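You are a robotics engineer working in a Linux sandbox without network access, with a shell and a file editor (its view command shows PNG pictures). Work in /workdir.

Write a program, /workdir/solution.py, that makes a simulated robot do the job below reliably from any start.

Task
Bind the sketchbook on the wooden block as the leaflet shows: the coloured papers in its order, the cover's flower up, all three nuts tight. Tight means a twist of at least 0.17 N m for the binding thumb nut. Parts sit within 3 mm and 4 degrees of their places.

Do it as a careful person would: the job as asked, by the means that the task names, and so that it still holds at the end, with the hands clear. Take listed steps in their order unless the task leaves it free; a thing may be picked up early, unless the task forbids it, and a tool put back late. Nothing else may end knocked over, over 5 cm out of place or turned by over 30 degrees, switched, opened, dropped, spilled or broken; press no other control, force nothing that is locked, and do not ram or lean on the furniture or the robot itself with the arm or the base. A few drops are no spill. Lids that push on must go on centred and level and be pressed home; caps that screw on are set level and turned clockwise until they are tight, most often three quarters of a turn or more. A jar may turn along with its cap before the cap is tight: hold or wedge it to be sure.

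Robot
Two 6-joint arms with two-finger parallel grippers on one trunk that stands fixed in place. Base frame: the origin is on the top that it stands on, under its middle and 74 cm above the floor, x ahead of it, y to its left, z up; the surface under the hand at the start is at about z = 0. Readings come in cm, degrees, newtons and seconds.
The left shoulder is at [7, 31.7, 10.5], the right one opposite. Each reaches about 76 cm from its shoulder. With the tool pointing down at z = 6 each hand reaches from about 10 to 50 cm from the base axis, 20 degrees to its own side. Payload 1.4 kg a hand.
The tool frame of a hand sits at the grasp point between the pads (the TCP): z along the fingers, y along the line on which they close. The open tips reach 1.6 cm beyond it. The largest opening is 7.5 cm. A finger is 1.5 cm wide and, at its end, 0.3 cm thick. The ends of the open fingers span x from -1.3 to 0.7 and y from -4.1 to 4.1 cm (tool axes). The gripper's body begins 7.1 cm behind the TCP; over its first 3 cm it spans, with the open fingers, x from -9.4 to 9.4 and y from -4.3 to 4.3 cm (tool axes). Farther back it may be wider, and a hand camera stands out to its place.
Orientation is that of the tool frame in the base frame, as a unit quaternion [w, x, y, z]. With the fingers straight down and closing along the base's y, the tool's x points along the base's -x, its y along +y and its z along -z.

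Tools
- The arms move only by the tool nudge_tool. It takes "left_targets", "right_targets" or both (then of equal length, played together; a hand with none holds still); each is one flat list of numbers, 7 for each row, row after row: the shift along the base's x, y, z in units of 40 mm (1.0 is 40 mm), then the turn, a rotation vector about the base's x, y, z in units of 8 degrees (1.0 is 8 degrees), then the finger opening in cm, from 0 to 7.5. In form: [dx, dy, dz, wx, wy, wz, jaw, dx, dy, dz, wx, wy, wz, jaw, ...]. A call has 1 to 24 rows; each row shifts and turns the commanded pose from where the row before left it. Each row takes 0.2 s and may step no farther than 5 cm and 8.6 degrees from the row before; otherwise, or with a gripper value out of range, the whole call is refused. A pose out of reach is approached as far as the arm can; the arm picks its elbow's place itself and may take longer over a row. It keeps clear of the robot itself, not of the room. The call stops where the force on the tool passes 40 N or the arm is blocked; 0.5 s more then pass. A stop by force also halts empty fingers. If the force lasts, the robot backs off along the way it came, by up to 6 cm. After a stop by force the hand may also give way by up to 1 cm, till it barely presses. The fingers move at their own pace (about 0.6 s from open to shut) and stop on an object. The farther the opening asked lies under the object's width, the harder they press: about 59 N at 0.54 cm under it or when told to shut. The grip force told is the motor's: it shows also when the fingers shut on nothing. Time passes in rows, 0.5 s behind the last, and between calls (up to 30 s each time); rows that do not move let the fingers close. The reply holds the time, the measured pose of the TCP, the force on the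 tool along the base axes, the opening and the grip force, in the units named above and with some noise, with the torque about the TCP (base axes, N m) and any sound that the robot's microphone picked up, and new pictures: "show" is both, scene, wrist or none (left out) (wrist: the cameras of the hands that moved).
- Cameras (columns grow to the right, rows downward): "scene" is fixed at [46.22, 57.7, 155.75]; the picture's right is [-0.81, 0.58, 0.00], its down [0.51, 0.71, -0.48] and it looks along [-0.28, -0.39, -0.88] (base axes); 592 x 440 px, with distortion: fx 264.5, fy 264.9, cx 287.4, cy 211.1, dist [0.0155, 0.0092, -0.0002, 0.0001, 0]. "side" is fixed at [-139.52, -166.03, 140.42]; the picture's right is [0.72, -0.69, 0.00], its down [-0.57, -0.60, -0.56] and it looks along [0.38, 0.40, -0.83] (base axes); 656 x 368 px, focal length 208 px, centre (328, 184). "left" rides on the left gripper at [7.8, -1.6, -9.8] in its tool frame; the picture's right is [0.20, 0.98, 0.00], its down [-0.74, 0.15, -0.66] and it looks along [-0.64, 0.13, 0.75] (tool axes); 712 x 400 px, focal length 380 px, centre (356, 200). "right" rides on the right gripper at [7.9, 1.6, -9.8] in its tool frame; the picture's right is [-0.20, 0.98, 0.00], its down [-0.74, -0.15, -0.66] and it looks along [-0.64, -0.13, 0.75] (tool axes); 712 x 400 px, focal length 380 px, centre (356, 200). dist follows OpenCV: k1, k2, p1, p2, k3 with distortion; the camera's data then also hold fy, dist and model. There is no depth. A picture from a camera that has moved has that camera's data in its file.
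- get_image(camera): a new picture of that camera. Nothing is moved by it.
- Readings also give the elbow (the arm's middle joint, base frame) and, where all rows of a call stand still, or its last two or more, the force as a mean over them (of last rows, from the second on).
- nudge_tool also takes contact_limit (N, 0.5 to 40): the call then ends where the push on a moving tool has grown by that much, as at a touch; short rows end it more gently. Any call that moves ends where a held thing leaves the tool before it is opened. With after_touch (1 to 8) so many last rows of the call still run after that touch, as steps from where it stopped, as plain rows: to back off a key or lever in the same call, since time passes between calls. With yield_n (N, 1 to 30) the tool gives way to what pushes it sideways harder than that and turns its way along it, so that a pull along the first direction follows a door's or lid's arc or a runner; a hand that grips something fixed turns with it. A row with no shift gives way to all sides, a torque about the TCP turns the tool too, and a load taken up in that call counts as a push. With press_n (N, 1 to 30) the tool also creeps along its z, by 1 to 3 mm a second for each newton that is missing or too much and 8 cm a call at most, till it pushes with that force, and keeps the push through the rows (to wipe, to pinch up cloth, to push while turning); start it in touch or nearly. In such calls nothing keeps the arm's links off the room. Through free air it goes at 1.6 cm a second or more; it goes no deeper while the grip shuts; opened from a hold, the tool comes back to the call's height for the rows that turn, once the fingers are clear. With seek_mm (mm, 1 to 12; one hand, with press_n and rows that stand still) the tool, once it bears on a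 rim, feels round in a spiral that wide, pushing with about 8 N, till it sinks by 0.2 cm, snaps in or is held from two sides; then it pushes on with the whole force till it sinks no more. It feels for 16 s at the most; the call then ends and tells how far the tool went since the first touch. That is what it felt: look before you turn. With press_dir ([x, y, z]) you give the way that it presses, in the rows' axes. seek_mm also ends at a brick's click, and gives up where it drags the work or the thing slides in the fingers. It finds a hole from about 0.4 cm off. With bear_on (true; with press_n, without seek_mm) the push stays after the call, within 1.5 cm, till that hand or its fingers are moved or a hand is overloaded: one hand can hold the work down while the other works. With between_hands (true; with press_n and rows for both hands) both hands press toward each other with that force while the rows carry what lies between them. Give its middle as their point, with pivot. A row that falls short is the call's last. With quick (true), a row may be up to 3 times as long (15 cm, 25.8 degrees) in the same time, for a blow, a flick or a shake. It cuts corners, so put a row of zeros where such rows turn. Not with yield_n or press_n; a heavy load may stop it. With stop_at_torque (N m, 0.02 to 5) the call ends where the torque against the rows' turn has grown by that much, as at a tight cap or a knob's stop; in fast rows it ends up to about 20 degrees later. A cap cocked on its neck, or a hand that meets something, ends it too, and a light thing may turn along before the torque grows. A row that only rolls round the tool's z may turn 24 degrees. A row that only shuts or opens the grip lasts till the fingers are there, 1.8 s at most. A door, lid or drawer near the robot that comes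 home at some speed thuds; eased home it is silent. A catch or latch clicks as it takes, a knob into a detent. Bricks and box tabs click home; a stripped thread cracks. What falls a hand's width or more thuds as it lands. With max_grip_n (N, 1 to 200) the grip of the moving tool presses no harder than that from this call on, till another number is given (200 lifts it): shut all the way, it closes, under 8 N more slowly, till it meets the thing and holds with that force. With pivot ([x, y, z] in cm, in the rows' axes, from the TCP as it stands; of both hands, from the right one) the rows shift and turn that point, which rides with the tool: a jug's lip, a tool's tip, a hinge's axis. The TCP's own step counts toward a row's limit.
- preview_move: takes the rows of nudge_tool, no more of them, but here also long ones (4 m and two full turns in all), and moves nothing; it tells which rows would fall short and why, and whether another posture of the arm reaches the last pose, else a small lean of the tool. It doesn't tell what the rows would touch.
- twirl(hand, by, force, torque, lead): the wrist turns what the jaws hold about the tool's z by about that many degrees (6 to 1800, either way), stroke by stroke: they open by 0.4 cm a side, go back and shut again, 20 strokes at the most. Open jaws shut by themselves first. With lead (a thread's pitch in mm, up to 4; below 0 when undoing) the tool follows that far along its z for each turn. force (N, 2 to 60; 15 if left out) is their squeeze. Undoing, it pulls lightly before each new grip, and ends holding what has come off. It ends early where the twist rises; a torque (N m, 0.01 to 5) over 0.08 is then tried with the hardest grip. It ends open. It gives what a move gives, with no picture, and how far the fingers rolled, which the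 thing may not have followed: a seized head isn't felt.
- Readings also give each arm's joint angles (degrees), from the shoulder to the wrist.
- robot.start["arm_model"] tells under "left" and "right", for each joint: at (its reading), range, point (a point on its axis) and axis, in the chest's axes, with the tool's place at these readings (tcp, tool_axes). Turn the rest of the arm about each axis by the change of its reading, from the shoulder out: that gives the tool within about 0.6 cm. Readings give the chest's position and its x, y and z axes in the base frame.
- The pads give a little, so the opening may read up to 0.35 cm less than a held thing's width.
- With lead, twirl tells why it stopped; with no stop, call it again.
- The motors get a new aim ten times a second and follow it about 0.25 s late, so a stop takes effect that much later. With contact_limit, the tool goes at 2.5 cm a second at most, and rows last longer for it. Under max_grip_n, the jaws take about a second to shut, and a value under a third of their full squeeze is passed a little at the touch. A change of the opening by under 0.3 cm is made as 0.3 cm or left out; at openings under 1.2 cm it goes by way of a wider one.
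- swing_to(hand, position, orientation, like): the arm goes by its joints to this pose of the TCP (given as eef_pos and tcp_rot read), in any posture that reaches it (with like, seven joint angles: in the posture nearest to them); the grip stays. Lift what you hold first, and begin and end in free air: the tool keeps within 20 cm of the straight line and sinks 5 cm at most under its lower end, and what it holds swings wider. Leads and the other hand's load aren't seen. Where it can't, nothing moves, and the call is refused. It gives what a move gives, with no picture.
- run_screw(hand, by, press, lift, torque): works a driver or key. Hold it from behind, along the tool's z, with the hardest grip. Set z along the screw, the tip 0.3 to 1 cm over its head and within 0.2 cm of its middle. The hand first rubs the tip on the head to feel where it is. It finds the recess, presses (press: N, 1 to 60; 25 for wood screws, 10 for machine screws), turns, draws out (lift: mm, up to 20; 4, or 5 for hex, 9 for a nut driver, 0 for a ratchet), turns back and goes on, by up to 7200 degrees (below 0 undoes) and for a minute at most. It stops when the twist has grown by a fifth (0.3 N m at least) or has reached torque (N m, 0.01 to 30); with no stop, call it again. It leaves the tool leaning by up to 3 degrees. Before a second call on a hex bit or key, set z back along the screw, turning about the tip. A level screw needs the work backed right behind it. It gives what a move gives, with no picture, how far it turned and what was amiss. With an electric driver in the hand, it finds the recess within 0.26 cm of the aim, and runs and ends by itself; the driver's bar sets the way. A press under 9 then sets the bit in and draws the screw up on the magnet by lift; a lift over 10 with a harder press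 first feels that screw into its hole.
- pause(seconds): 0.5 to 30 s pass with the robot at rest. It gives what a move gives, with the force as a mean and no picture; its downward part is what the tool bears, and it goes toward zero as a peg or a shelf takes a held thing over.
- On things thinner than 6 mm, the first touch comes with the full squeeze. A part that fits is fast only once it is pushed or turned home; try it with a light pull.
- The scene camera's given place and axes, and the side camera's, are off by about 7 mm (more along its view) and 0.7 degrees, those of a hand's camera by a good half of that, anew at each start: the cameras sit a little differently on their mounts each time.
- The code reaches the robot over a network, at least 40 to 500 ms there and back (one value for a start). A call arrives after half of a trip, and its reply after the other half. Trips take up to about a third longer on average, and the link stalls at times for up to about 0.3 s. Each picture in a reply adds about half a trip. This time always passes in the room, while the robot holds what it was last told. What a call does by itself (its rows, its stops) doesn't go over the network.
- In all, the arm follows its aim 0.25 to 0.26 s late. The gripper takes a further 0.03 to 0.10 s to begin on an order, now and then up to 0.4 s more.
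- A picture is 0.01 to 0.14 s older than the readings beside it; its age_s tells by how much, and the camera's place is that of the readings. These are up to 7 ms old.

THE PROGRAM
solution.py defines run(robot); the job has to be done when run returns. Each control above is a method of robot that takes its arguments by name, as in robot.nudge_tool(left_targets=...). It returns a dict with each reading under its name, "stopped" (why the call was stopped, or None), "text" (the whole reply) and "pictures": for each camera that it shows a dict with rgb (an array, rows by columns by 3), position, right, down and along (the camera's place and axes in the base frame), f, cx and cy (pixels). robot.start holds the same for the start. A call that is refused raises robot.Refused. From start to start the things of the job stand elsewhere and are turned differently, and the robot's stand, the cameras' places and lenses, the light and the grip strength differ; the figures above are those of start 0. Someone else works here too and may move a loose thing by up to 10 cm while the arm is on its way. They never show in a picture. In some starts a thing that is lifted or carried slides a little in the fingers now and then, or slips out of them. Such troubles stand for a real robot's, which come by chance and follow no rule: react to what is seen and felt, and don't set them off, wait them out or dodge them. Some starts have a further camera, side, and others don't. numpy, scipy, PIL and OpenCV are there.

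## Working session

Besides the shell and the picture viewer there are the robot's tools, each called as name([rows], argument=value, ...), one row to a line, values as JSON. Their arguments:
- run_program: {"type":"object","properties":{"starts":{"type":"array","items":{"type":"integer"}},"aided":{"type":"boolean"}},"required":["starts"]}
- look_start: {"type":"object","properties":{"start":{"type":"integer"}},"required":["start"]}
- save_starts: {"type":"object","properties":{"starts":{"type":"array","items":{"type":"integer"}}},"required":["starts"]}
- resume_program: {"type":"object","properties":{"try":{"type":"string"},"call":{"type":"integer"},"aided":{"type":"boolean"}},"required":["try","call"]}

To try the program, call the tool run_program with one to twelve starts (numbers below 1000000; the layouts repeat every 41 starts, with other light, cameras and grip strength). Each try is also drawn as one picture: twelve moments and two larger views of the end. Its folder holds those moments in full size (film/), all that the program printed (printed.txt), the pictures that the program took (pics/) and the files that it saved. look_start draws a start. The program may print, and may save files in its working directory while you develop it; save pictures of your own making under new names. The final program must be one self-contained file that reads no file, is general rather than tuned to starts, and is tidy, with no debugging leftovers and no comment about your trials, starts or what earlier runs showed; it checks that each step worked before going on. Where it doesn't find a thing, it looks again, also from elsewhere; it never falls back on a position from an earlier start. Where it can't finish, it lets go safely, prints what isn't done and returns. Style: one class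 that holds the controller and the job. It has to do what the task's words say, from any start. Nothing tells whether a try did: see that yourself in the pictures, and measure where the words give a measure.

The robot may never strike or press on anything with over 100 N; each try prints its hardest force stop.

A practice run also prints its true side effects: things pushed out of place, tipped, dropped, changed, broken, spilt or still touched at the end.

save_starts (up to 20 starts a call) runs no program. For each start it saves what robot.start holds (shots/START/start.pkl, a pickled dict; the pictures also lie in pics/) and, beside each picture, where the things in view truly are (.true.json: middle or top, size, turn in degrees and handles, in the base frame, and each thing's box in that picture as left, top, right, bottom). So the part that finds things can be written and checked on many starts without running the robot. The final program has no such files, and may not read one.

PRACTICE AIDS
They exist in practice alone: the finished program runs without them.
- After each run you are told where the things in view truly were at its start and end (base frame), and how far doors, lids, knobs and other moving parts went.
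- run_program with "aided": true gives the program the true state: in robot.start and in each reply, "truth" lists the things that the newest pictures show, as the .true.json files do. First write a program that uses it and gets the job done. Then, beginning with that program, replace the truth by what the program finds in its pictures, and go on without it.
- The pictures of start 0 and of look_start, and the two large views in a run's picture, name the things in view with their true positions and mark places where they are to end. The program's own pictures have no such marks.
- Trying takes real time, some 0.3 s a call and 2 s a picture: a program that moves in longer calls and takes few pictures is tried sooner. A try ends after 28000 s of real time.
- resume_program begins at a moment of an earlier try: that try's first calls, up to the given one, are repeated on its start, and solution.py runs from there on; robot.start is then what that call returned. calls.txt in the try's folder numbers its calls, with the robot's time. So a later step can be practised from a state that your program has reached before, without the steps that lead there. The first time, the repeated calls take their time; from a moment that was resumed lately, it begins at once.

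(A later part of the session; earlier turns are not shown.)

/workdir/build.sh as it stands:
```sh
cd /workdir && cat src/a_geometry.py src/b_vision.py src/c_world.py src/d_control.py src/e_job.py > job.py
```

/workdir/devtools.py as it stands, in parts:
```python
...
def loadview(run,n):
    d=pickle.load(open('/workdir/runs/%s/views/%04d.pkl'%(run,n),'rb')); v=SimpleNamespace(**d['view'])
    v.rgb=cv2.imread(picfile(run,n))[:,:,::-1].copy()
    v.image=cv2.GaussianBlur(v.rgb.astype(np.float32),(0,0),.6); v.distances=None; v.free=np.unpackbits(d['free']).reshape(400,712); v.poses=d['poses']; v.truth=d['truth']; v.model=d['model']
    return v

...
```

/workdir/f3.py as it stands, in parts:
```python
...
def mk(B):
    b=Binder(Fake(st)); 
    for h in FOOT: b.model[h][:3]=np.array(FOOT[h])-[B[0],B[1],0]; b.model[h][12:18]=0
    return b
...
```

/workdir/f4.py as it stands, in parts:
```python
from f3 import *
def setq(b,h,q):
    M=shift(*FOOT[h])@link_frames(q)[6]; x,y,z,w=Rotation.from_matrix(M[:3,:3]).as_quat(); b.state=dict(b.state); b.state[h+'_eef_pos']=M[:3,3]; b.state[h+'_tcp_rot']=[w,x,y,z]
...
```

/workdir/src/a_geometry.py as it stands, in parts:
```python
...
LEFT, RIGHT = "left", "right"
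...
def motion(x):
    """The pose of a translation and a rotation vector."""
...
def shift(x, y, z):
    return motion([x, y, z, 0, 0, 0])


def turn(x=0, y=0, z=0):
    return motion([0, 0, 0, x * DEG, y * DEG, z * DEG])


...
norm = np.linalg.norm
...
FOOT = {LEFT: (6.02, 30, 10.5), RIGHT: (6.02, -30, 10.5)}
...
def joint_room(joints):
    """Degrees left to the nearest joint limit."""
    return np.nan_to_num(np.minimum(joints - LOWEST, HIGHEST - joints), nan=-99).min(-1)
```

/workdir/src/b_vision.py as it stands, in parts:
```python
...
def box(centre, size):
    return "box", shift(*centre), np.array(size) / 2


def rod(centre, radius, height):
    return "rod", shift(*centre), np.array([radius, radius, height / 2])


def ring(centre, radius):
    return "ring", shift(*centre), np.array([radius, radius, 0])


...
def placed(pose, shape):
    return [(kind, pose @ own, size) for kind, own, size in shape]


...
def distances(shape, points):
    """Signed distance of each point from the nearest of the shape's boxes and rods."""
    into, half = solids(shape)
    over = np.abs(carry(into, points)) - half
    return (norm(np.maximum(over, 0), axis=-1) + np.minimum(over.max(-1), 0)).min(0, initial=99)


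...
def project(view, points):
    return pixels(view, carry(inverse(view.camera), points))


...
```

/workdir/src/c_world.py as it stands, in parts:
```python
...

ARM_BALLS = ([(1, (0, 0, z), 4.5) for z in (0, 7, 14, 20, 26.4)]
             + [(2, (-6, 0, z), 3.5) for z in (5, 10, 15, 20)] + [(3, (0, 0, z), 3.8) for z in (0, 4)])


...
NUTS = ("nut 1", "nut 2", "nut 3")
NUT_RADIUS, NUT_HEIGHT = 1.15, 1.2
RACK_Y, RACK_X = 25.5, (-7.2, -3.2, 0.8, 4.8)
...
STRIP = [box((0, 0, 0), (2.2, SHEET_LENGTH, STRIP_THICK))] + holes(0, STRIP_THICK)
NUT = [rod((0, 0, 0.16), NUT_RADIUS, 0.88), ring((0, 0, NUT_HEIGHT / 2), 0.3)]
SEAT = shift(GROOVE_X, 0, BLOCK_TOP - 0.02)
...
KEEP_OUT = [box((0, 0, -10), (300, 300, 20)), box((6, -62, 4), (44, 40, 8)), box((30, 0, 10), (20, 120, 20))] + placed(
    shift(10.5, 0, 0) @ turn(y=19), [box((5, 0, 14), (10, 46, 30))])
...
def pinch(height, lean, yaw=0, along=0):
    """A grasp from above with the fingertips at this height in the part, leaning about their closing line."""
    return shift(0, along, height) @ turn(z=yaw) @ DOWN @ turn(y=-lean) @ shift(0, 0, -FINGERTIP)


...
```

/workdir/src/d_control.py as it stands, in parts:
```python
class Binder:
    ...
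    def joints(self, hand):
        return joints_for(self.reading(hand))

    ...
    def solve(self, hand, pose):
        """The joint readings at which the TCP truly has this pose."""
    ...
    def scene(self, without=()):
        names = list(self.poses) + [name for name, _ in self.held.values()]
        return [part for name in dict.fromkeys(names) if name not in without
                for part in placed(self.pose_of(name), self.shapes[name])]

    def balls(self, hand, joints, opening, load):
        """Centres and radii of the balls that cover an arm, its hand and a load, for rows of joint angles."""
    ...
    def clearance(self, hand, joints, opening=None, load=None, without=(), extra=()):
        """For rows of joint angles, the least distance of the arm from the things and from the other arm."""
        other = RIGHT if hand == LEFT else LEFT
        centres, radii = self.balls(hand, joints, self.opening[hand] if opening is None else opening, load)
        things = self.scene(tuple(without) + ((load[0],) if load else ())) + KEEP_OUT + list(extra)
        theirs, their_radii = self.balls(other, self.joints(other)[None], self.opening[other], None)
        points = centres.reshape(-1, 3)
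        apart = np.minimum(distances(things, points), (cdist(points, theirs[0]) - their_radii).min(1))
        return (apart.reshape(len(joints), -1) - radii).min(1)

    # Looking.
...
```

```bash
cd /workdir; for r in 54 62 72 74 53 56; do echo == $r; grep -h "sight bar\|MARK\|TROUBLE" runs/016_start$r/dev.log | cut -c1-170 | sed 's/sight bar//' | sed -n '/MARK seat_bar/,/MARK lay_strip/p' | grep -v "MARK" | head -18; done
```

```text
== 54
 92  0.99 316 at [2.78 -0.05 5.93 | -0.27 -0.68 -0.05] d [0.05 -0.03 0.00 | 0.02 -0.29 0.00] truth [ 2.8 -0.1  8. ] y-90 t0
148  0.81 133 at [2.87 -0.09 5.93 | -0.26 -2.49 -0.51] d [0.09 -0.04 0.00 | 0.01 -1.82 -0.45] truth [ 2.6 -0.1  8. ] y-90 t0
198  0.86 188 at [3.14 -0.06 5.94 | -0.27 -4.77 -0.32] d [0.27 0.03 0.01 | -0.03 -2.28 0.19] truth [ 2.7 -0.1  8. ] y-90 t0
251  0.82 169 at [3.11 -0.11 5.94 | -0.30 -5.18 0.24] d [-0.03 -0.05 -0.00 | -0.05 -0.41 0.56] truth [ 2.7 -0.1  8. ] y-90 t0
297  0.83 161 at [3.13 0.01 5.94 | -0.28 -6.34 0.00] d [0.02 0.12 -0.00 | 0.03 -1.15 -0.24] truth [2.7 0.  8. ] y-90 t0
342  0.57 108 at [3.48 -0.09 5.98 | -0.26 -6.93 -0.37] d [0.35 -0.10 0.04 | 0.05 -0.60 -0.36] truth [ 3.1 -0.1  8.3] y-89 t12
371 TROUBLE the green paper did not go over the posts
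374  0.00 0 at [3.48 -0.09 5.98 | -0.26 -6.93 -0.37] d [0.00 0.00 0.00 | 0.00 0.00 0.00] truth [ 3.2 -0.1  8.2] y-89 t12
389 TROUBLE the green paper did not go over the posts
392  0.00 0 at [3.48 -0.09 5.98 | -0.26 -6.93 -0.37] d [0.00 0.00 0.00 | 0.00 0.00 0.00] truth [ 3.1 -0.1  8.1] y-89 t10
435  0.66 123 at [3.60 -0.08 5.98 | -0.25 -9.62 -0.55] d [0.11 0.01 0.01 | 0.00 -2.69 -0.17] truth [2.6 0.  8.4] y-87 t6
454 TROUBLE the brown paper did not go over the posts
457  0.00 0 at [3.60 -0.08 5.98 | -0.25 -9.62 -0.55] d [0.00 0.00 0.00 | 0.00 0.00 0.00] truth [ 2.8 -0.1  8.3] y-87 t10
474 TROUBLE the brown paper did not go over the posts
477  0.99 110 at [3.71 -0.08 6.00 | -0.28 -8.78 -0.14] d [0.11 -0.00 0.02 | -0.06 0.84 0.41] truth [ 2.9 -0.1  8.3] y-88 t9
504 TROUBLE the brown paper did not go over the posts
507  0.99 110 at [3.71 -0.08 6.00 | -0.32 -8.10 0.37] d [-0.00 0.00 -0.00 | -0.07 0.68 0.50] truth [ 2.8 -0.1  8.4] y-88 t7
551  0.71 183 at [3.66 -0.08 6.00 | -0.33 -5.55 0.31] d [-0.05 0.00 -0.01 | -0.01 2.56 -0.07] truth [ 2.8 -0.1  8. ] y-90 t0
== 62
110  0.97 308 at [2.78 -0.02 5.94 | -0.14 -0.82 -0.08] d [0.06 -0.02 0.00 | -0.01 -0.72 0.05] truth [2.8 0.  8. ] y-90 t0
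156  0.78 152 at [2.87 -0.03 5.94 | -0.14 -3.35 -0.11] d [0.09 -0.01 0.00 | -0.00 -2.54 -0.02] truth [ 2.6 -0.1  8. ] y-90 t0
207  0.85 185 at [2.93 -0.03 5.95 | -0.13 -3.76 -0.12] d [0.06 0.00 0.00 | 0.01 -0.41 -0.01] truth [ 2.6 -0.1  8. ] y-90 t0
260  0.86 177 at [2.98 -0.11 5.95 | -0.13 -5.24 -0.17] d [0.05 -0.08 0.00 | 0.00 -1.48 -0.05] truth [ 2.6 -0.1  8. ] y-90 t0
313  0.88 173 at [3.03 -0.10 5.95 | -0.14 -5.48 -0.25] d [0.05 0.01 0.00 | -0.00 -0.24 -0.08] truth [ 2.6 -0.1  8. ] y-90 t0
363  0.83 152 at [3.07 -0.11 5.95 | -0.15 -6.46 -0.22] d [0.04 -0.01 0.00 | -0.01 -0.98 0.03] truth [ 2.6 -0.1  8. ] y-90 t0
421  0.79 135 at [3.10 -0.12 5.96 | -0.15 -7.02 -0.20] d [0.03 -0.01 0.00 | -0.01 -0.56 0.02] truth [ 2.6 -0.1  8. ] y-90 t0
472  0.81 130 at [3.14 -0.12 5.96 | -0.16 -7.31 -0.10] d [0.04 0.00 0.00 | -0.01 -0.29 0.10] truth [ 2.6 -0.1  8. ] y-90 t0
537  0.82 115 at [3.27 -0.11 5.98 | -0.16 -8.63 -0.07] d [0.13 0.01 0.02 | -0.01 -1.33 0.04] truth [ 2.6 -0.1  8. ] y-90 t1
== 72
 84  0.95 304 at [2.77 -0.04 5.95 | -0.26 -0.85 -0.03] d [0.06 -0.02 0.00 | 0.01 -0.61 0.05] truth [ 2.7 -0.1  8. ] y-90 t0
139  0.78 179 at [2.85 -0.08 5.95 | -0.26 -3.37 -0.13] d [0.08 -0.04 0.00 | -0.00 -2.52 -0.10] truth [ 2.7 -0.1  8. ] y-90 t0
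188  0.93 203 at [2.92 -0.12 5.95 | -0.27 -4.03 -0.16] d [0.07 -0.04 0.00 | -0.01 -0.66 -0.03] truth [ 2.6 -0.1  8. ] y-90 t0
242  0.82 170 at [2.97 -0.11 5.95 | -0.28 -5.00 -0.15] d [0.05 0.01 0.00 | -0.01 -0.97 0.01] truth [ 2.6 -0.1  8. ] y-90 t0
285  0.84 164 at [3.02 -0.12 5.96 | -0.29 -5.37 -0.20] d [0.05 -0.01 0.00 | -0.01 -0.37 -0.05] truth [ 2.6 -0.1  8. ] y-90 t0
329  0.80 147 at [3.07 -0.09 5.96 | -0.31 -6.52 0.02] d [0.04 0.03 0.00 | -0.03 -1.15 0.22] truth [ 2.6 -0.1  8. ] y-90 t0
377  0.81 140 at [3.11 -0.15 5.96 | -0.30 -7.07 -0.08] d [0.04 -0.07 0.00 | 0.02 -0.55 -0.10] truth [ 2.6 -0.1  8. ] y-90 t0
427  0.81 130 at [3.13 -0.14 5.96 | -0.30 -7.22 -0.09] d [0.02 0.01 -0.00 | 0.00 -0.15 -0.01] truth [ 2.6 -0.1  8. ] y-90 t0
476  0.77 109 at [3.20 -0.12 5.97 | -0.30 -7.74 -0.05] d [0.07 0.01 0.01 | -0.01 -0.52 0.04] truth [ 2.6 -0.1  8. ] y-90 t0
== 74
 88  0.93 297 at [2.70 -0.03 5.89 | -0.05 -0.08 0.05] d [0.01 -0.02 -0.00 | -0.01 -0.28 0.06] truth [ 2.7 -0.1  8. ] y-90 t0
143  0.79 138 at [2.78 -0.10 5.88 | -0.07 -1.48 -0.39] d [0.08 -0.07 -0.00 | -0.02 -1.40 -0.44] truth [ 2.6 -0.1  8. ] y-90 t0
186  0.89 144 at [2.74 -0.05 5.88 | -0.08 -1.22 -0.09] d [-0.04 0.05 -0.00 | -0.01 0.26 0.30] truth [ 2.6 -0.1  8. ] y-90 t0
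237  0.92 138 at [2.63 -0.05 5.88 | -0.07 0.14 -0.08] d [-0.11 0.00 -0.00 | 0.01 1.36 0.00] truth [ 2.6 -0.1  8. ] y-90 t0
278  0.88 121 at [2.65 -0.01 5.88 | -0.07 -0.23 0.08] d [0.02 0.04 0.00 | 0.00 -0.37 0.16] truth [ 2.6 -0.1  8. ] y-90 t0
320  0.81 102 at [2.65 -0.02 5.88 | -0.06 -0.02 0.09] d [-0.01 -0.01 0.00 | 0.01 0.21 0.01] truth [ 2.6 -0.1  8. ] y-90 t0
376  0.74 84 at [2.63 -0.02 5.88 | -0.06 -0.02 -0.00] d [-0.02 0.00 -0.00 | 0.00 0.00 -0.09] truth [ 2.6 -0.1  8. ] y-90 t0
421  0.69 70 at [2.50 -0.07 5.89 | -0.06 0.99 -0.20] d [-0.13 -0.05 0.00 | 0.00 1.00 -0.20] truth [ 2.6 -0.1  8. ] y-90 t0
474  0.83 70 at [2.46 -0.08 5.89 | -0.05 1.63 -0.27] d [-0.04 -0.01 0.00 | 0.00 0.64 -0.07] truth [ 2.6 -0.1  8. ] y-90 t0
== 53
 87  0.96 306 at [2.77 -0.01 5.93 | -0.12 -0.70 -0.13] d [0.05 -0.01 0.00 | -0.01 -0.31 0.02] truth [2.7 0.  8. ] y90 t0
133  0.82 188 at [2.86 -0.12 5.94 | -0.14 -3.41 -0.20] d [0.09 -0.11 0.00 | -0.02 -2.71 -0.07] truth [ 2.6 -0.1  8. ] y90 t0
179  0.93 175 at [2.93 -0.08 5.94 | -0.15 -4.04 -0.15] d [0.07 0.05 0.00 | -0.01 -0.63 0.05] truth [ 2.6 -0.1  8. ] y90 t0
221  0.93 191 at [2.98 -0.11 5.94 | -0.16 -4.77 -0.15] d [0.05 -0.03 0.00 | -0.01 -0.74 0.00] truth [ 2.6 -0.1  8. ] y90 t0
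268  0.94 183 at [3.03 -0.12 5.94 | -0.17 -5.28 -0.09] d [0.05 -0.01 0.00 | -0.01 -0.51 0.06] truth [ 2.6 -0.1  8. ] y90 t0
306  0.89 162 at [3.10 -0.11 5.95 | -0.17 -6.24 -0.20] d [0.07 0.01 0.00 | 0.00 -0.95 -0.11] truth [ 2.6 -0.1  8. ] y90 t0
347  0.81 137 at [3.13 -0.13 5.95 | -0.18 -7.62 -0.12] d [0.03 -0.02 0.00 | -0.01 -1.38 0.08] truth [ 2.6 -0.1  8. ] y90 t0
397  0.82 130 at [3.18 -0.14 5.95 | -0.18 -8.01 -0.04] d [0.06 -0.01 0.00 | -0.01 -0.40 0.08] truth [ 2.6 -0.1  8. ] y90 t0
415 TROUBLE there is no way to grasp the strip
420 TROUBLE there is no way to grasp the strip
425 TROUBLE there is no way to grasp the strip
430 TROUBLE there is no way to grasp the strip
== 56
106  0.95 302 at [2.74 -0.00 5.90 | -0.13 -0.41 -0.24] d [0.03 -0.00 -0.00 | -0.01 -0.53 -0.02] truth [2.7 0.  8. ] y-90 t0
159  0.82 183 at [2.87 -0.07 5.90 | -0.15 -2.63 -0.37] d [0.13 -0.06 0.00 | -0.02 -2.22 -0.13] truth [2.6 0.  8. ] y-90 t0
210  0.93 201 at [2.95 -0.08 5.90 | -0.18 -4.00 -0.09] d [0.08 -0.01 0.00 | -0.04 -1.37 0.28] truth [2.6 0.  8. ] y-90 t0
259  0.93 191 at [3.00 -0.12 5.90 | -0.18 -4.98 -0.15] d [0.05 -0.04 0.00 | -0.00 -0.98 -0.06] truth [ 2.6 -0.1  8. ] y-90 t0
295 TROUBLE the left hand missed the blue paper
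309 TROUBLE the left hand missed the blue paper
323 TROUBLE the left hand missed the blue paper
337 TROUBLE the left hand missed the blue paper
```

```bash
cd /workdir; ls runs/016_start54/ov | tr '\n' ' ' | cut -c1-1500; python3 - <<'E'
from devtools import *
ims=[]
for run,n in (('016_start54',92),('016_start54',148),('016_start54',297),('016_start54',342),('016_start54',435),('016_start72',476)):
    v=loadview(run,n); c=project(v,np.array([[2.7,0,9.]]))[0].astype(int)
    im=v.rgb[:,:,::-1]; im=im[max(c[1]-75,0):c[1]+75,c[0]-90:c[0]+90]; ims.append(cv2.resize(im,(540,450),interpolation=cv2.INTER_CUBIC))
cv2.imwrite('m.png',np.vstack([np.hstack(ims[:3]),np.hstack(ims[3:])]))
E
```

```text
0043_bar.jpg 0045_bar.jpg 0054_bar.jpg 0056_bar.jpg 0058_bar.jpg 0059_bar.jpg 0061_bar.jpg 0063_bar.jpg 0067_bar.jpg 0070_back_cover.jpg 0080_back_cover.jpg 0092_bar.jpg 0094_back_cover.jpg 0096_back_cover.jpg 0098_back_cover.jpg 0099_back_cover.jpg 0101_back_cover.jpg 0103_back_cover.jpg 0105_back_cover.jpg 0107_back_cover.jpg 0109_back_cover.jpg 0111_back_cover.jpg 0113_back_cover.jpg 0115_back_cover.jpg 0117_back_cover.jpg 0119_back_cover.jpg 0121_back_cover.jpg 0124_back_cover.jpg 0128_white_paper.jpg 0138_white_paper.jpg 0148_bar.jpg 0150_white_paper.jpg 0152_white_paper.jpg 0153_white_paper.jpg 0155_white_paper.jpg 0157_white_paper.jpg 0159_white_paper.jpg 0161_white_paper.jpg 0163_white_paper.jpg 0165_white_paper.jpg 0167_white_paper.jpg 0170_white_paper.jpg 0175_yellow_paper.jpg 0185_yellow_paper.jpg 0198_bar.jpg 0201_yellow_paper.jpg 0203_yellow_paper.jpg 0204_yellow_paper.jpg 0206_yellow_paper.jpg 0208_yellow_paper.jpg 0210_yellow_paper.jpg 0212_yellow_paper.jpg 0214_yellow_paper.jpg 0216_yellow_paper.jpg 0218_yellow_paper.jpg 0220_yellow_paper.jpg 0222_yellow_paper.jpg 0224_yellow_paper.jpg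 0227_yellow_paper.jpg 0231_pink_paper.jpg 0240_pink_paper.jpg 0251_bar.jpg 0254_pink_paper.jpg 0256_pink_paper.jpg 0258_pink_paper.jpg 0259_pink_paper.jpg 0261_pink_paper.jpg 0263_pink_paper.jpg 0265_pink_paper.jpg 0267_pink_paper.jpg 0269_pink_paper.jpg 0272_pink_paper.jpg 0279_blue_paper.jpg 0287_blue_paper.jpg 0297_bar.jpg 0299_blue_paper.jpg 0301_blue_paper.jpg 0303_blue_pap
```

View /workdir/m.png

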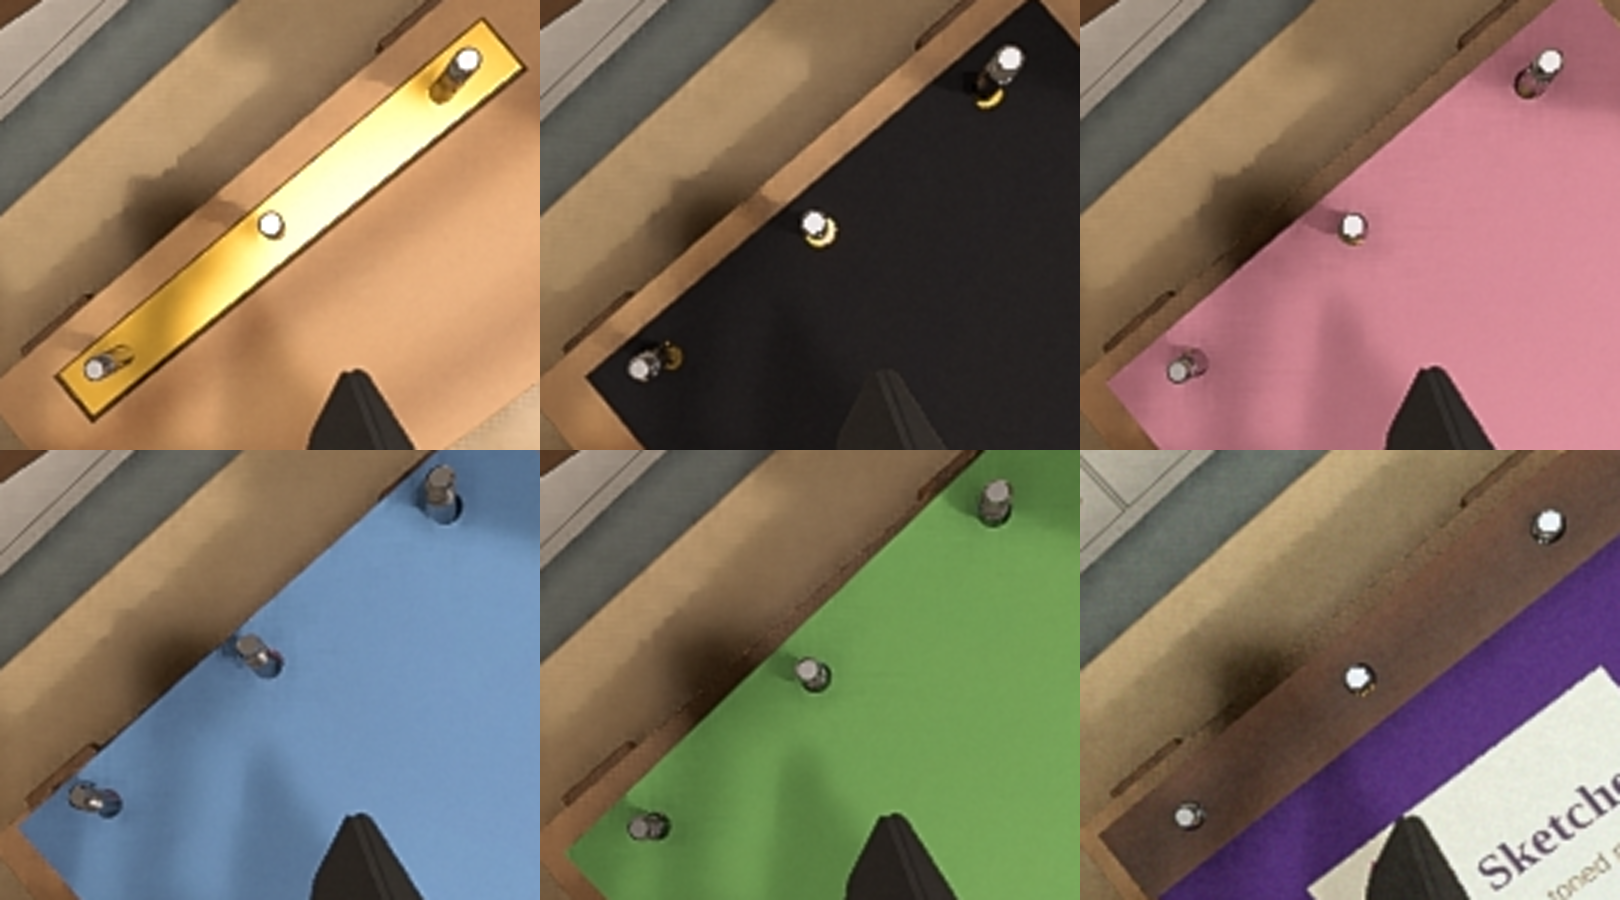

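```bash
cd /workdir; sed -n '/MARK lay_strip/,/MARK nut 1/p' runs/016_start74/dev.log | cut -c1-200 | sed 's/ truth.*\(\[[^]]* \(9\|1[0-9]\)\.[0-9]*\] y[-0-9]* t[0-9]*\).*/ T\1/' | awk 'NR<48 || NR>88'
```

```text
474 MARK lay_strip t 732.4
475  jaws left 4.2 F[ 0. -1. -2.] T[0.03 0.01 0.02] w4.19 g 0.0
475  route left 0 vias to [-64.   9. 103.  65.  14. -62.] 0.0s
477 locate left 0.88 473  [-0.04 0.01 0.13 | -0.08 0.18 0.07]
477 sight nut 1 0.92 66 at [-20.96 -31.08 1.57 | 1.69 -2.98 0.00] d [-0.05 0.03 0.08 | -0.35 0.43 -0.01] truth [10.2 26.7  0.6] y61 t0 [-20.9 -31.1   1.5] y19 t0
478  line left [-21.66 -31.18   5.  ] err [-0.04 -0.05 -0.01 | 0.09 0.18 -0.18] F[-1. -0.  1.] T[0.   0.01 0.  ] w4.19 room 31
479 locate left 0.83 298  [-0.00 -0.03 0.03 | -0.08 0.04 -0.18]
479 sight nut 1 0.86 62 at [-20.94 -31.09 1.59 | 1.37 -2.02 0.01] d [0.02 -0.01 0.02 | -0.32 0.96 0.01] truth [10.2 26.7  0.6] y61 t0 [-20.9 -31.1   1.5] y19 t0
483  line left [-21.2  -31.12   2.87] err [-0.01 0.03 0.02 | 0.02 0.02 -0.04] F[ 1. -2. -1.] T[ 0.02 -0.04  0.03] w4.19 room 36
484  jaws left 0 F[-0. -1.  0.] T[ 0.02 -0.01 -0.01] w2.17 g 20.5
485  step left [0.00 0.00 4.00 | 0.00 0.00 0.00] went [-0.01 0.02 3.98 | 0.11 -0.00 0.01] F[ 0.  0. -2.] T[ 0.   -0.02  0.03] w2.17
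485  route left 1 vias to [  7.  26.  67.  84.  11. -65.] 0.0s
488 locate left 0.87 351  [-0.02 -0.08 -0.04 | 0.17 0.08 -0.16]
488 sight nut 1 0.86 36 at [2.55 -0.06 13.09 | 2.08 1.75 74.36] d [-0.01 0.06 -0.14 | 0.34 2.34 0.01] T[ 2.5 -0.2 13.3] y98 t5
489  step left [-0.01 -0.01 -0.94 | -0.57 -2.49 0.64] went [-0.10 -0.03 -0.99 | -0.46 -1.95 0.89] F[2. 0. 2.] T[-0.01 -0.01 -0.03] w2.17
490 locate left 0.85 332  [0.02 0.00 -0.04 | -0.05 0.09 -0.07]
490 sight nut 1 0.79 34 at [2.51 -0.09 12.02 | 0.90 0.88 75.18] d [-0.01 0.01 -0.03 | 0.14 0.55 -0.00] T[ 2.5 -0.3 12.3] y99 t4
491  step left [0.04 0.01 0.11 | -0.13 -0.80 -0.12] went [-0.02 -0.02 0.01 | -0.20 -0.88 0.07] F[3. 0. 0.] T[0.01 0.02 0.02] w2.17
492 locate left 0.85 322  [0.01 -0.03 -0.01 | 0.03 0.01 0.02]
492 sight nut 1 0.79 34 at [2.50 -0.14 12.04 | 0.38 0.73 75.27] d [-0.02 -0.00 0.02 | -0.13 0.46 0.00] T[ 2.5 -0.3 12.3] y99 t4
493 locate left 0.85 319  [0.01 -0.00 -0.00 | 0.00 0.00 -0.00]
493 sight nut 1 0.79 34 at [2.50 -0.14 12.04 | 0.39 0.78 75.27] d [-0.01 -0.00 -0.00 | -0.02 0.04 0.00] T[ 2.5 -0.3 12.3] y99 t4
494  step left [0.07 0.06 -0.46 | 0.14 -0.79 -0.27] went [0.08 0.08 -0.31 | -0.04 -1.05 -0.35] F[ 3. -1.  2.] T[0.   0.03 0.05] w2.17
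495 locate left 0.85 276  [-0.01 -0.01 0.02 | 0.01 -0.05 0.03]
495 sight nut 1 0.91 39 at [2.62 -0.09 11.69 | -0.22 -0.17 74.94] d [0.01 -0.02 -0.07 | 0.12 0.04 0.00] T[ 2.6 -0.3 11.9] y98 t4
496  step left [0.00 0.00 -0.80 | 0.00 0.00 0.00] went [0.02 0.02 -0.75 | 0.00 -0.00 -0.00] F[ 4. -0.  4.] T[0.02 0.05 0.04] w2.17
497  through left 11 err [0.16 0.04 -0.39 | 0.18 -0.23 0.57] F[ 1. -1. -0.] T[0.27 0.01 0.  ] w2.20 g 21.2
498  jaws left 3.4 F[-1.  0.  0.] T[ 0.05 -0.04  0.05] w3.38 g 0.1
499 locate left 0.87 219  [-0.12 -0.01 -0.02 | -0.00 -0.40 0.06]
499 sight nut 1 0.93 108 at [2.52 -0.08 10.93 | 0.85 1.84 74.99] d [-0.07 -0.00 0.09 | -0.41 1.84 -0.00] T[ 2.6  0.  10.8] y24 t0
500  jaws left 3.4 F[-1.  0. -0.] T[ 0.02 -0.04  0.02] w3.38 g 0.1
501  through left 11 err [0.05 -0.03 0.13 | -0.49 -4.28 -0.89] F[ 3. -0.  1.] T[-0.04 -0.01 -0.02] w3.38 g 0.0
503  line left [ 2.46 -0.29 11.93] err [0.04 -0.06 -0.06 | 0.16 0.12 -0.19] F[-3. -1. -1.] T[-0.01 -0.02  0.01] w3.38 room 10
504  jaws left 0 F[3. 0. 4.] T[-0.02  0.    0.02] w2.29 g 26.0
505  through left 20 err [0.02 0.04 -0.11 | -0.06 -0.70 0.58] F[-4. -2. -0.] T[0.1  0.   0.04] w2.29 g 25.6
506  jaws left 3.4 F[0. 0. 1.] T[-0.02 -0.02  0.03] w3.38 g 0.0
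507  through left 20 err [0.14 -0.13 -0.16 | 0.13 0.40 -0.74] F[3. 1. 1.] T[-0.02  0.   -0.03] w3.38 g 0.0
509  line left [ 2.46 -0.29 11.93] err [-0.04 0.12 0.03 | -0.03 -0.06 0.20] F[-1. -1. -1.] T[ 0.    0.02 -0.05] w3.38 room 10
510  jaws left 0 F[2. 0. 4.] T[0.   0.   0.05] w2.17 g 21.8
511  through left 20 err [0.07 0.06 0.11 | -0.43 0.21 1.27] F[-3. -1. -1.] T[ 0.02 -0.04  0.03] w2.17 g 22.3
512  jaws left 3.4 F[-2.  1. -1.] T[ 0.   -0.04  0.  ] w3.38 g 0.1
513  through left 20 err [0.25 0.01 0.03 | -0.23 -0.46 -0.91] F[ 3. -0.  0.] T[-0.04 -0.04 -0.03] w3.38 g 0.0
515  line left [ 2.46 -0.29 11.93] err [-0.05 -0.00 -0.03 | 0.17 0.26 0.07] F[1. 0. 0.] T[-0.01 -0.02 -0.02] w3.38 room 9
516  jaws left 0 F[-4. -0.  1.] T[-0.02 -0.01  0.  ] w2.29 g 25.3
517  through left 20 err [0.04 0.02 -0.01 | -0.42 -0.42 0.63] F[4. 0. 1.] T[-0.01 -0.01  0.04] w2.26 g 24.5
518  jaws left 3.4 F[2. 1. 1.] T[ 0.   -0.05 -0.02] w3.35 g 0.1
519  through left 20 err [-0.10 0.00 -0.05 | 0.47 -0.07 -0.78] F[ 2. -0. -0.] T[ 0.   -0.03 -0.01] w3.35 g 0.2
565 locate left 0.76 290  [-0.07 -0.01 -0.04 | -0.01 -0.05 0.08]
565 sight nut 1 0.92 107 at [2.52 -0.09 10.55 | 1.37 2.59 74.98] d [-0.00 -0.01 -0.38 | -0.04 0.84 -0.01] T[ 2.7  0.1 10.5] y-52 t0
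566  step left [-0.61 -0.15 3.95 | 0.00 0.00 0.00] went [-0.56 -0.12 3.87 | -0.13 -0.13 0.33] F[-1.  0. -2.] T[ 0.   -0.02 -0.01] w3.44
566 MARK nut 1 t 919.4
```

```bash
cd /workdir; cat runs/016_start74/printed.txt | head; grep -n "TIGHT\|!!" runs/016_start74/dev.log | head -8 | cut -c1-300; sed -n '/^55[0-9]/,/^566/p' runs/016_start74/dev.log | cut -c1-160 | head -24; python3 - <<'E'
from devtools import *
v=loadview('016_start74',565)
print([t for t in v.truth if 'nut' in t['name'] or 'bar' in t['name']])
ims=[]
for run,n in (('016_start74',495),('016_start74',499),('016_start74',565),('016_start72',490),('016_start72',496),('016_start72',504)):
    v=loadview(run,n); c=project(v,v.poses['nut 1'][None,:3,3])[0].astype(int)
    im=v.rgb[:,:,::-1]; y=min(max(c[1]-100,0),200); im=im[y:y+200,c[0]-120:c[0]+120]; ims.append(cv2.resize(im,(480,400),interpolation=cv2.INTER_CUBIC))
cv2.imwrite('m.png',np.vstack([np.hstack(ims[:3]),np.hstack(ims[3:])]))
E
```

```text
trouble: the nut 2 could not be picked up
trouble: the nut 2 could not be picked up
trouble: the nut 2 could not be picked up
trouble: the nut 2 could not be picked up
Stopped, as the nut 2 could not be picked up. Not done: nut 2, nut 3.
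t 2293.6 cpu 185.972068952
564:562   !! nudge_tool stopped in row 9 (left hand): the torque grew by the amount asked; the commanded pose is now the measured one ['stopped in row 9 (left hand): the torque grew by the amount asked; the commanded pose is now the measured one']
566:563 TIGHT nut 1 stroke 10 yaw 15 T -0.07  truth [10.2 26.7  0.6] y61 t0 [ 2.7  0.1 10.5] y-52 t0
550  jaws left 0 F[5. 1. 2.] T[-0.02  0.12 -0.05] w2.26 g 25.5
551  through left 20 err [0.05 0.06 0.04 | -0.62 -0.23 1.19] F[ 4. -1.  3.] T[-0.02  0.16  0.07] w2.17 g 25.6
552  jaws left 3.4 F[-0. -0. -2.] T[-0.05 -0.01  0.05] w3.35 g 0.0
553  through left 20 err [0.12 0.01 0.01 | 0.35 0.13 -1.02] F[-1.  1.  0.] T[-0.02 -0.05 -0.04] w3.35 g 0.1
555  line left [ 2.46 -0.29 11.93] err [-0.18 0.05 0.03 | -0.12 -0.12 -0.13] F[3. 0. 1.] T[ 0.    0.02 -0.01] w3.35 room 10
556  jaws left 0 F[ 2.  0. -1.] T[-0.07  0.02  0.01] w2.29 g 25.6
557  through left 20 err [0.09 -0.16 -0.02 | -0.38 -0.23 1.53] F[ 5. -0.  1.] T[-0.04  0.15  0.14] w2.14 g 24.9
558  jaws left 3.4 F[4. 0. 0.] T[-0.03 -0.01 -0.01] w3.35 g 0.0
559  through left 20 err [-0.07 -0.09 0.05 | -0.44 -0.19 -0.88] F[-1.  1. -2.] T[-0.05 -0.03 -0.02] w3.35 g 0.0
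560  line left [ 2.46 -0.29 11.93] err [-0.02 -0.05 0.03 | 0.02 -0.28 -0.14] F[-0.  1. -0.] T[-0.01  0.   -0.01] w3.35 room 10
561  jaws left 0 F[ 3. -0.  3.] T[ 0.07  0.18 -0.05] w2.26 g 26.0
562   !! nudge_tool stopped in row 9 (left hand): the torque grew by the amount asked; the commanded pose is now the measured one ['stopped in row 9 (left hand)
562  through left 20 err [0.04 -0.18 0.07 | -0.80 -0.92 90.38] F[-2. -1.  0.] T[-0.1  -0.07 -0.06] w2.14 g 25.0
563 TIGHT nut 1 stroke 10 yaw 15 T -0.07  truth [10.2 26.7  0.6] y61 t0 [ 2.7  0.1 10.5] y-52 t0
564  jaws left 3.4 F[1. 1. 1.] T[-0.02  0.01 -0.03] w3.44 g 0.2
565 locate left 0.76 290  [-0.07 -0.01 -0.04 | -0.01 -0.05 0.08]
565 sight nut 1 0.92 107 at [2.52 -0.09 10.55 | 1.37 2.59 74.98] d [-0.00 -0.01 -0.38 | -0.04 0.84 -0.01] truth [10.2 26.7  0.6] y61 t0 [ 2.7  0.1 10.5] y-52 t0
566  step left [-0.61 -0.15 3.95 | 0.00 0.00 0.00] went [-0.56 -0.12 3.87 | -0.13 -0.13 0.33] F[-1.  0. -2.] T[ 0.   -0.02 -0.01] w3.44
[{'name': 'post bar', 'centre': [43.7, 34.1, 8.1], 'size': [14.0, 1.6, 5.1], 'yaw': -90.0, 'tilt': 0, 'foot_top_z': [5.5, 10.7]}, {'name': 'binding thumb nut', 'centre': [51.2, 60.7, 0.6], 'size': [2.4, 2.4, 1.2], 'yaw': 61.0, 'tilt': 0, 'foot_top_z': [0.0, 1.2]}, {'name': 'binding thumb nut', 'centre': [43.7, 34.1, 10.5], 'size': [2.4, 2.4, 1.2], 'yaw': -52.0, 'tilt': 0, 'foot_top_z': [9.9, 11.1]}]
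```

View /workdir/m.png

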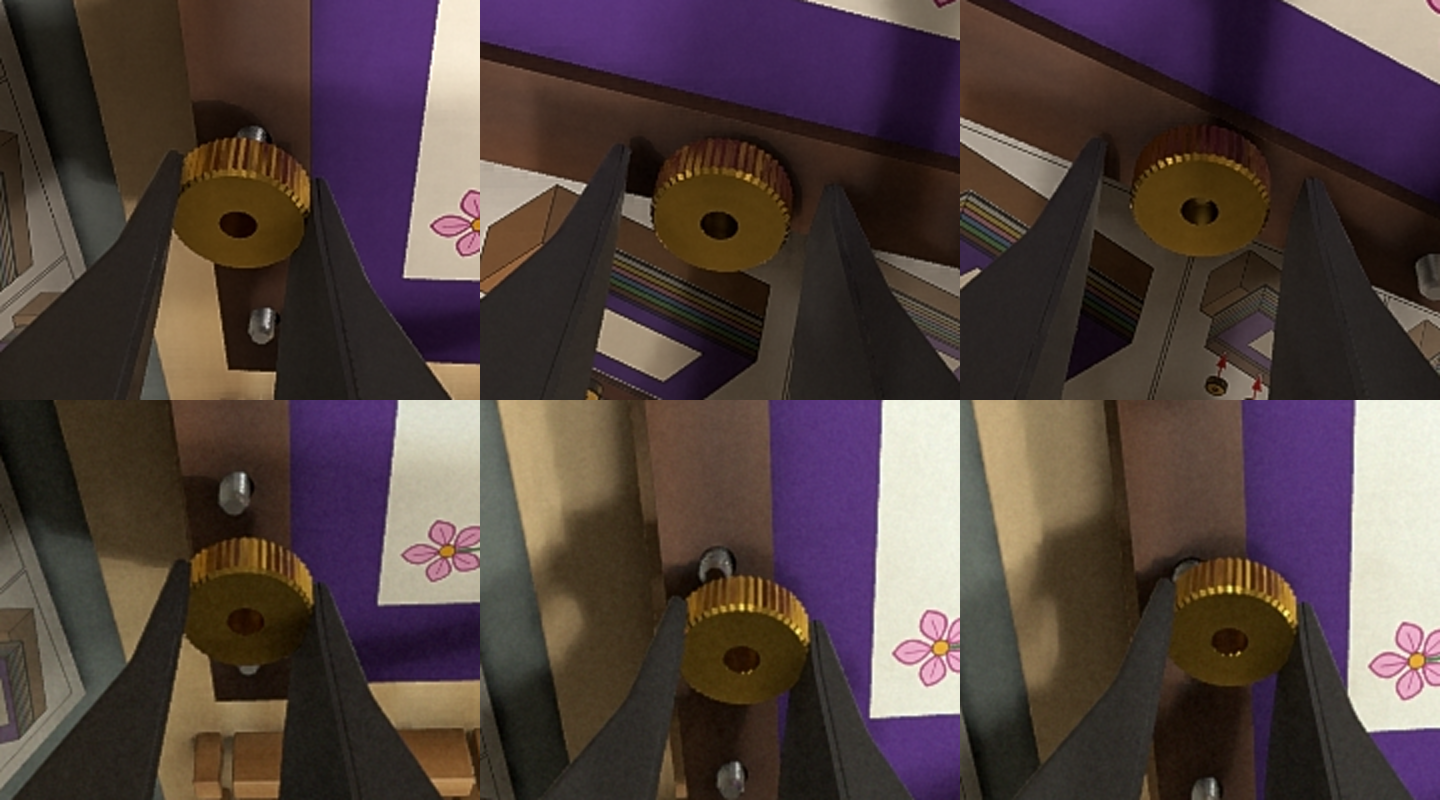

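```bash
cd /workdir; cp -r src src_v1; python3 - <<'E'
import re
def sub(f,a,b,n=1):
    s=open(f).read(); assert s.count(a)>=1,(f,a); open(f,'w').write(s.replace(a,b,n))
c='src/c_world.py'; d='src/d_control.py'
sub(c,'''ARM_BALLS = ([(1, (0, 0, z), 4.5) for z in (0, 7, 14, 20, 26.4)]
             + [(2, (-6, 0, z), 3.5) for z in (5, 10, 15, 20)] + [(3, (0, 0, z), 3.8) for z in (0, 4)])
''','''# Balls (link, centre, radius) that stand for the arm, and the camera mast between the arms in the base frame.
FOOT_BALLS = [(0, (0, 0, z), 6.2) for z in (-8.5, -5, -1.5)]
UPPER_BALLS = [(1, (0, 0, z), 4.3) for z in np.linspace(0, 26.4, 9)]
ARM_BALLS = (FOOT_BALLS + UPPER_BALLS + [(2, (-4, 0, 2), 7)] + [(2, (-6, 0, z), 4) for z in (8, 12, 16, 20)]
             + [(3, (0, 0, z), 3.8) for z in (0, 4)])
MAST = [box((0, 0, 50), (5, 5, 100)), box((0, 0, 3), (13, 13, 6))]
''')
sub(c,'NUT = [rod((0, 0, 0.16), NUT_RADIUS, 0.88), ring((0, 0, NUT_HEIGHT / 2), 0.3)]','NUT = [rod((0, 0, 0.14), NUT_RADIUS, 0.72), ring((0, 0, NUT_HEIGHT / 2), 0.32)]')
sub(c,'NUT_RADIUS, NUT_HEIGHT = 1.15, 1.2','NUT_RADIUS, NUT_HEIGHT = 1.2, 1.2')
sub(d,'''        """For rows of joint angles, the least distance of the arm from the things and from the other arm."""
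        other = RIGHT if hand == LEFT else LEFT
        centres, radii = self.balls(hand, joints, self.opening[hand] if opening is None else opening, load)
        things = self.scene(tuple(without) + ((load[0],) if load else ())) + KEEP_OUT + list(extra)
        theirs, their_radii = self.balls(other, self.joints(other)[None], self.opening[other], None)
        points = centres.reshape(-1, 3)
        apart = np.minimum(distances(things, points), (cdist(points, theirs[0]) - their_radii).min(1))
        return (apart.reshape(len(joints), -1) - radii).min(1)
''','''        """For rows of joint angles, the least distance of the arm from the things, the other arm and itself."""
        other = RIGHT if hand == LEFT else LEFT
        centres, radii = self.balls(hand, joints, self.opening[hand] if opening is None else opening, load)
        things = self.scene(tuple(without) + ((load[0],) if load else ())) + KEEP_OUT + list(extra)
        things += placed(motion(self.model[hand][:6]) @ shift(*-np.array(FOOT[hand])), MAST)
        theirs, their_radii = self.balls(other, self.joints(other)[None], self.opening[other], None)
        points = centres.reshape(-1, 3)
        apart = np.minimum(distances(things, points), (cdist(points, theirs[0]) - their_radii).min(1))
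        apart = (apart.reshape(len(joints), -1) - radii)[:, len(FOOT_BALLS):]
        inner, outer = slice(len(FOOT_BALLS + UPPER_BALLS)), slice(len(ARM_BALLS), None)
        own = norm(centres[:, outer, None] - centres[:, None, inner], axis=-1) - radii[outer, None] - radii[inner]
        return np.minimum(apart.min(1), own.min((1, 2)))
''')
E
sh build.sh; sed -i 's/^from f3 import \*/from f3 import */' f4.py; (python3 h3.py 0 > o0.txt & python3 h3.py 1 > o1.txt; wait); sort -n o0.txt o1.txt | awk 'NF>6'
```

```text
5 [41. 34.] 0 1 bar[-22.4  30.2   3.3] t7 y54 w5 l5
6 [41. 34.] 2 1 t26 fit y-15 w34 l8
12 [41. 34.] 2 1 t52 fit y-180 w44 l8
14 [36. 34.] 2 1 [-22.1  -4.6   0.9] t31 late:NONE early:NONE
15 [41. 34.] 3 1 [-9.7 -4.3  1.5] t0 late:y15 w50 l50 early:y-75 w0 l0
17 [36. 39.] 2 1 bar[-22.4  32.6   3.3] t10 y147 w5 l5 | t23 fit y0 w31 l8
20 [41. 34.] 1 1 t22 fit y0 w30 l8
21 [41. 34.] 2 1 barT NONE | barT y11 w51 l-45
24 [36. 34.] 2 0 t57 fit y-180 w41 l16
25 [41. 34.] 3 1 [-10.1   5.5   1.5] t0 late:y150 w20 l-20 early:y0 w0 l0
30 [41. 39.] 2 1 [-22.3  -5.6   0.6] t0 late:NONE early:NONE
31 [41. 34.] 3 1 [-22.   -1.4   0.8] t24 late:y26 w22 l-40 early:y26 w22 l-40
37 [41. 34.] 2 1 [-26.5   0.2   0.6] t0 late:y75 w10 l-10 early:y75 w10 l-10
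40 [41. 34.] 1 1 [-22.4   1.4   0.6] t0 late:y-15 w0 l0 early:y-15 w0 l0
```

```bash
cd /workdir; cat > p4.py <<'E'
from f4 import *
import sys
L=pickle.load(open('layouts.pkl','rb'))
for st in L:
    B,nuts,bar=L[st]
    for c,t in nuts:
        r=np.array(c[:2])+B[:2]-FOOT[LEFT][:2]
        if norm(r)<19: print(st,B,c,t,r,norm(r).round(1))
def own(b,q,op):
    c,r=b.balls(LEFT,q[None],op,None); c=c[0]; n=len(ARM_BALLS); m=len(FOOT_BALLS+UPPER_BALLS)
    d=cdist(c[n:],c[:m])-r[n:,None]-r[:m]; i,j=np.unravel_index(d.argmin(),d.shape); return d.min(),i,j
for B,c in (((41,39),(-22.3,-5.6,.6)),((36,34),(-22.1,-4.6,.9))):
    b=mk(B); setq(b,RIGHT,PARKED[RIGHT]); res=[]
    for yaw in range(-180,180,15):
      for lean in range(-60,61,10):
        for side in (-30,-20,-10,0,10,20,30):
            T=shift(*c)@turn(z=yaw)@turn(x=side)@pinch(-.3,lean); q=b.solve(LEFT,T)
            if joint_room(q)>2:
                o=own(b,q,3.6); res.append((round(o[0],1),yaw,lean,side,o[1],o[2],q.round(),round(b.clearance(LEFT,q[None],3.6)[0],1)))
    for sd in (0,10,20,30):
        print(B,sd)
        for r in sorted([r for r in res if abs(r[3])==sd],key=lambda r:-r[0])[:4]: print('  ',r)
E
python3 p4.py | sed 's/np.float64//g; s/np.int64//g'
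```

```text
2 [41. 34.  0.] [-20.8  -5.    1.5] 0 [14.18 -1.  ] 14.2
4 [36. 39.  0.] [-15.7  -8.3   1.5] 0 [14.28  0.7 ] 14.3
6 [41. 34.  0.] [-21.9   5.4   0.8] 26 [13.08  9.4 ] 16.1
7 [41. 34.  0.] [-25.    8.6   0.6] 0 [ 9.98 12.6 ] 16.1
11 [41. 34.  0.] [-19.4   1.7   1.5] 0 [15.58  5.7 ] 16.6
13 [36. 34.  0.] [-25.4   8.3   0.6] 0 [ 4.58 12.3 ] 13.1
14 [36. 34.  0.] [-22.3  10.8   0.6] 0 [ 7.68 14.8 ] 16.7
14 [36. 34.  0.] [-22.1  -4.6   0.9] 31 [ 7.88 -0.6 ] 7.9
15 [41. 34.  0.] [-17.2  -1.8   1.5] 0 [17.78  2.2 ] 17.9
17 [36. 39.  0.] [-11.8  -4.9   1.5] 0 [18.18  4.1 ] 18.6
23 [36. 39.  0.] [-15.3  -6.7   1.5] 0 [14.68  2.3 ] 14.9
24 [36. 34.  0.] [-21.7   8.5   1.1] 57 [ 8.28 12.5 ] 15.0
25 [41. 34.  0.] [-19.9   5.8   1.5] 0 [15.08  9.8 ] 18.0
28 [36. 39.  0.] [-18.    3.6   1.5] 0 [11.98 12.6 ] 17.4
30 [41. 39.  0.] [-22.3  -5.6   0.6] 0 [12.68  3.4 ] 13.1
31 [41. 34.  0.] [-22.   -1.4   0.8] 24 [12.98  2.6 ] 13.2
34 [41. 34.  0.] [-24.5 -13.4   0.6] 0 [10.48 -9.4 ] 14.1
37 [41. 34.  0.] [-26.5   0.2   0.6] 0 [8.48 4.2 ] 9.5
40 [41. 34.  0.] [-22.4   1.4   0.6] 0 [12.58  5.4 ] 13.7
(41, 39) 0
   ((5.3), 60, -50, 0, (3), (6), array([ 40.,  33., 119.,  76., -15., -13.]), (-1.7))
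   ((5.2), 60, -60, 0, (3), (7), array([ 41.,  43., 114.,  81., -16., -10.]), (-3.4))
   ((5.2), 60, -40, 0, (3), (6), array([ 39.,  23., 124.,  70., -13., -16.]), (-0.7))
   ((5.2), 75, -60, 0, (21), (0), array([ 50.,  41., 119.,  78., -21., -13.]), (-3.4))
(41, 39) 10
   ((5.9), 45, -60, 10, (21), (0), array([ 31.,  46., 109.,  85.,  -7., -16.]), (-3.8))
   ((5.8), 45, -50, 10, (21), (0), array([ 29.,  37., 114.,  80.,  -6., -18.]), (-2.1))
   ((5.7), 45, -40, 10, (21), (0), array([ 27.,  27., 119.,  74.,  -4., -20.]), (-1.1))
   ((5.5), 45, -30, 10, (3), (5), array([ 25.,  18., 125.,  69.,  -2., -22.]), (-0.7))
(41, 39) 20
   ((6.3), 30, -50, 20, (21), (0), array([ 18.,  39., 111.,  82.,   3., -23.]), (-2.5))
   ((6.2), 30, -40, 20, (21), (0), array([ 16.,  30., 116.,  77.,   5., -24.]), (-1.7))
   ((5.8), 45, -50, 20, (21), (0), array([ 27.,  39., 112.,  82.,  -2., -27.]), (-2.5))
   ((5.8), 45, -40, 20, (21), (0), array([ 24.,  30., 117.,  77.,   1., -29.]), (-1.7))
(41, 39) 30
   ((6.7), 15, -50, 30, (21), (0), array([  7.,  41., 111.,  84.,  13., -28.]), (-2.9))
   ((6.3), 15, -40, 30, (3), (6), array([  4.,  32., 116.,  78.,  15., -28.]), (-1.6))
   ((6.3), 30, -50, 30, (21), (0), array([ 16.,  41., 110.,  85.,   7., -32.]), (-2.9))
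   ((6.2), 30, -40, 30, (21), (0), array([ 12.,  33., 115.,  80.,  10., -33.]), (-1.6))
(36, 34) 0
   ((1.6), 0, -60, 0, (21), (0), array([ -1.,  39., 122.,  79.,  -1.,  -1.]), (-3.8))
   ((1.4), -15, -60, 0, (20), (0), array([-12.,  39., 122.,  78.,   3.,   2.]), (-3.2))
   ((1.1), 0, -50, 0, (3), (6), array([ -1.,  29., 127.,  74.,  -1.,  -1.]), (-1.5))
   ((1.1), 15, -60, 0, (21), (0), array([  9.,  39., 123.,  78.,  -5.,  -3.]), (-3.3))
(36, 34) 10
   ((1.6), 0, -60, 10, (21), (0), array([ -3.,  40., 122.,  79.,   2., -10.]), (-3.8))
   ((1.5), 0, -50, 10, (21), (0), array([ -5.,  30., 126.,  75.,   3., -11.]), (-1.8))
   ((1.4), -15, -60, -10, (20), (0), array([-10.,  40., 122.,  79.,  -0.,  11.]), (-3.5))
   ((1.4), -15, -60, 10, (20), (0), array([-14.,  40., 122.,  79.,   6.,  -8.]), (-3.5))
(36, 34) 20
   ((1.6), 0, -60, -20, (3), (6), array([  2.,  41., 122.,  80.,  -8.,  19.]), (-3.9))
   ((1.5), -15, -60, 20, (20), (0), array([-16.,  40., 122.,  79.,   9., -18.]), (-3.9))
   ((1.5), 0, -60, 20, (21), (0), array([ -5.,  41., 121.,  80.,   5., -20.]), (-3.9))
   ((1.4), -15, -50, 20, (20), (0), array([-18.,  31., 127.,  75.,  10., -17.]), (-2.2))
(36, 34) 30
   ((1.7), 0, -60, -30, (20), (0), array([  4.,  42., 121.,  81., -11.,  28.]), (-4.2))
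   ((1.7), 0, -50, -30, (20), (0), array([  8.,  33., 125.,  77., -12.,  29.]), (-2.6))
   ((1.6), -15, -60, 30, (20), (0), array([-17.,  42., 121.,  81.,  12., -28.]), (-4.2))
   ((1.5), -15, -50, 30, (20), (0), array([-21.,  33., 126.,  76.,  14., -27.]), (-2.6))
```

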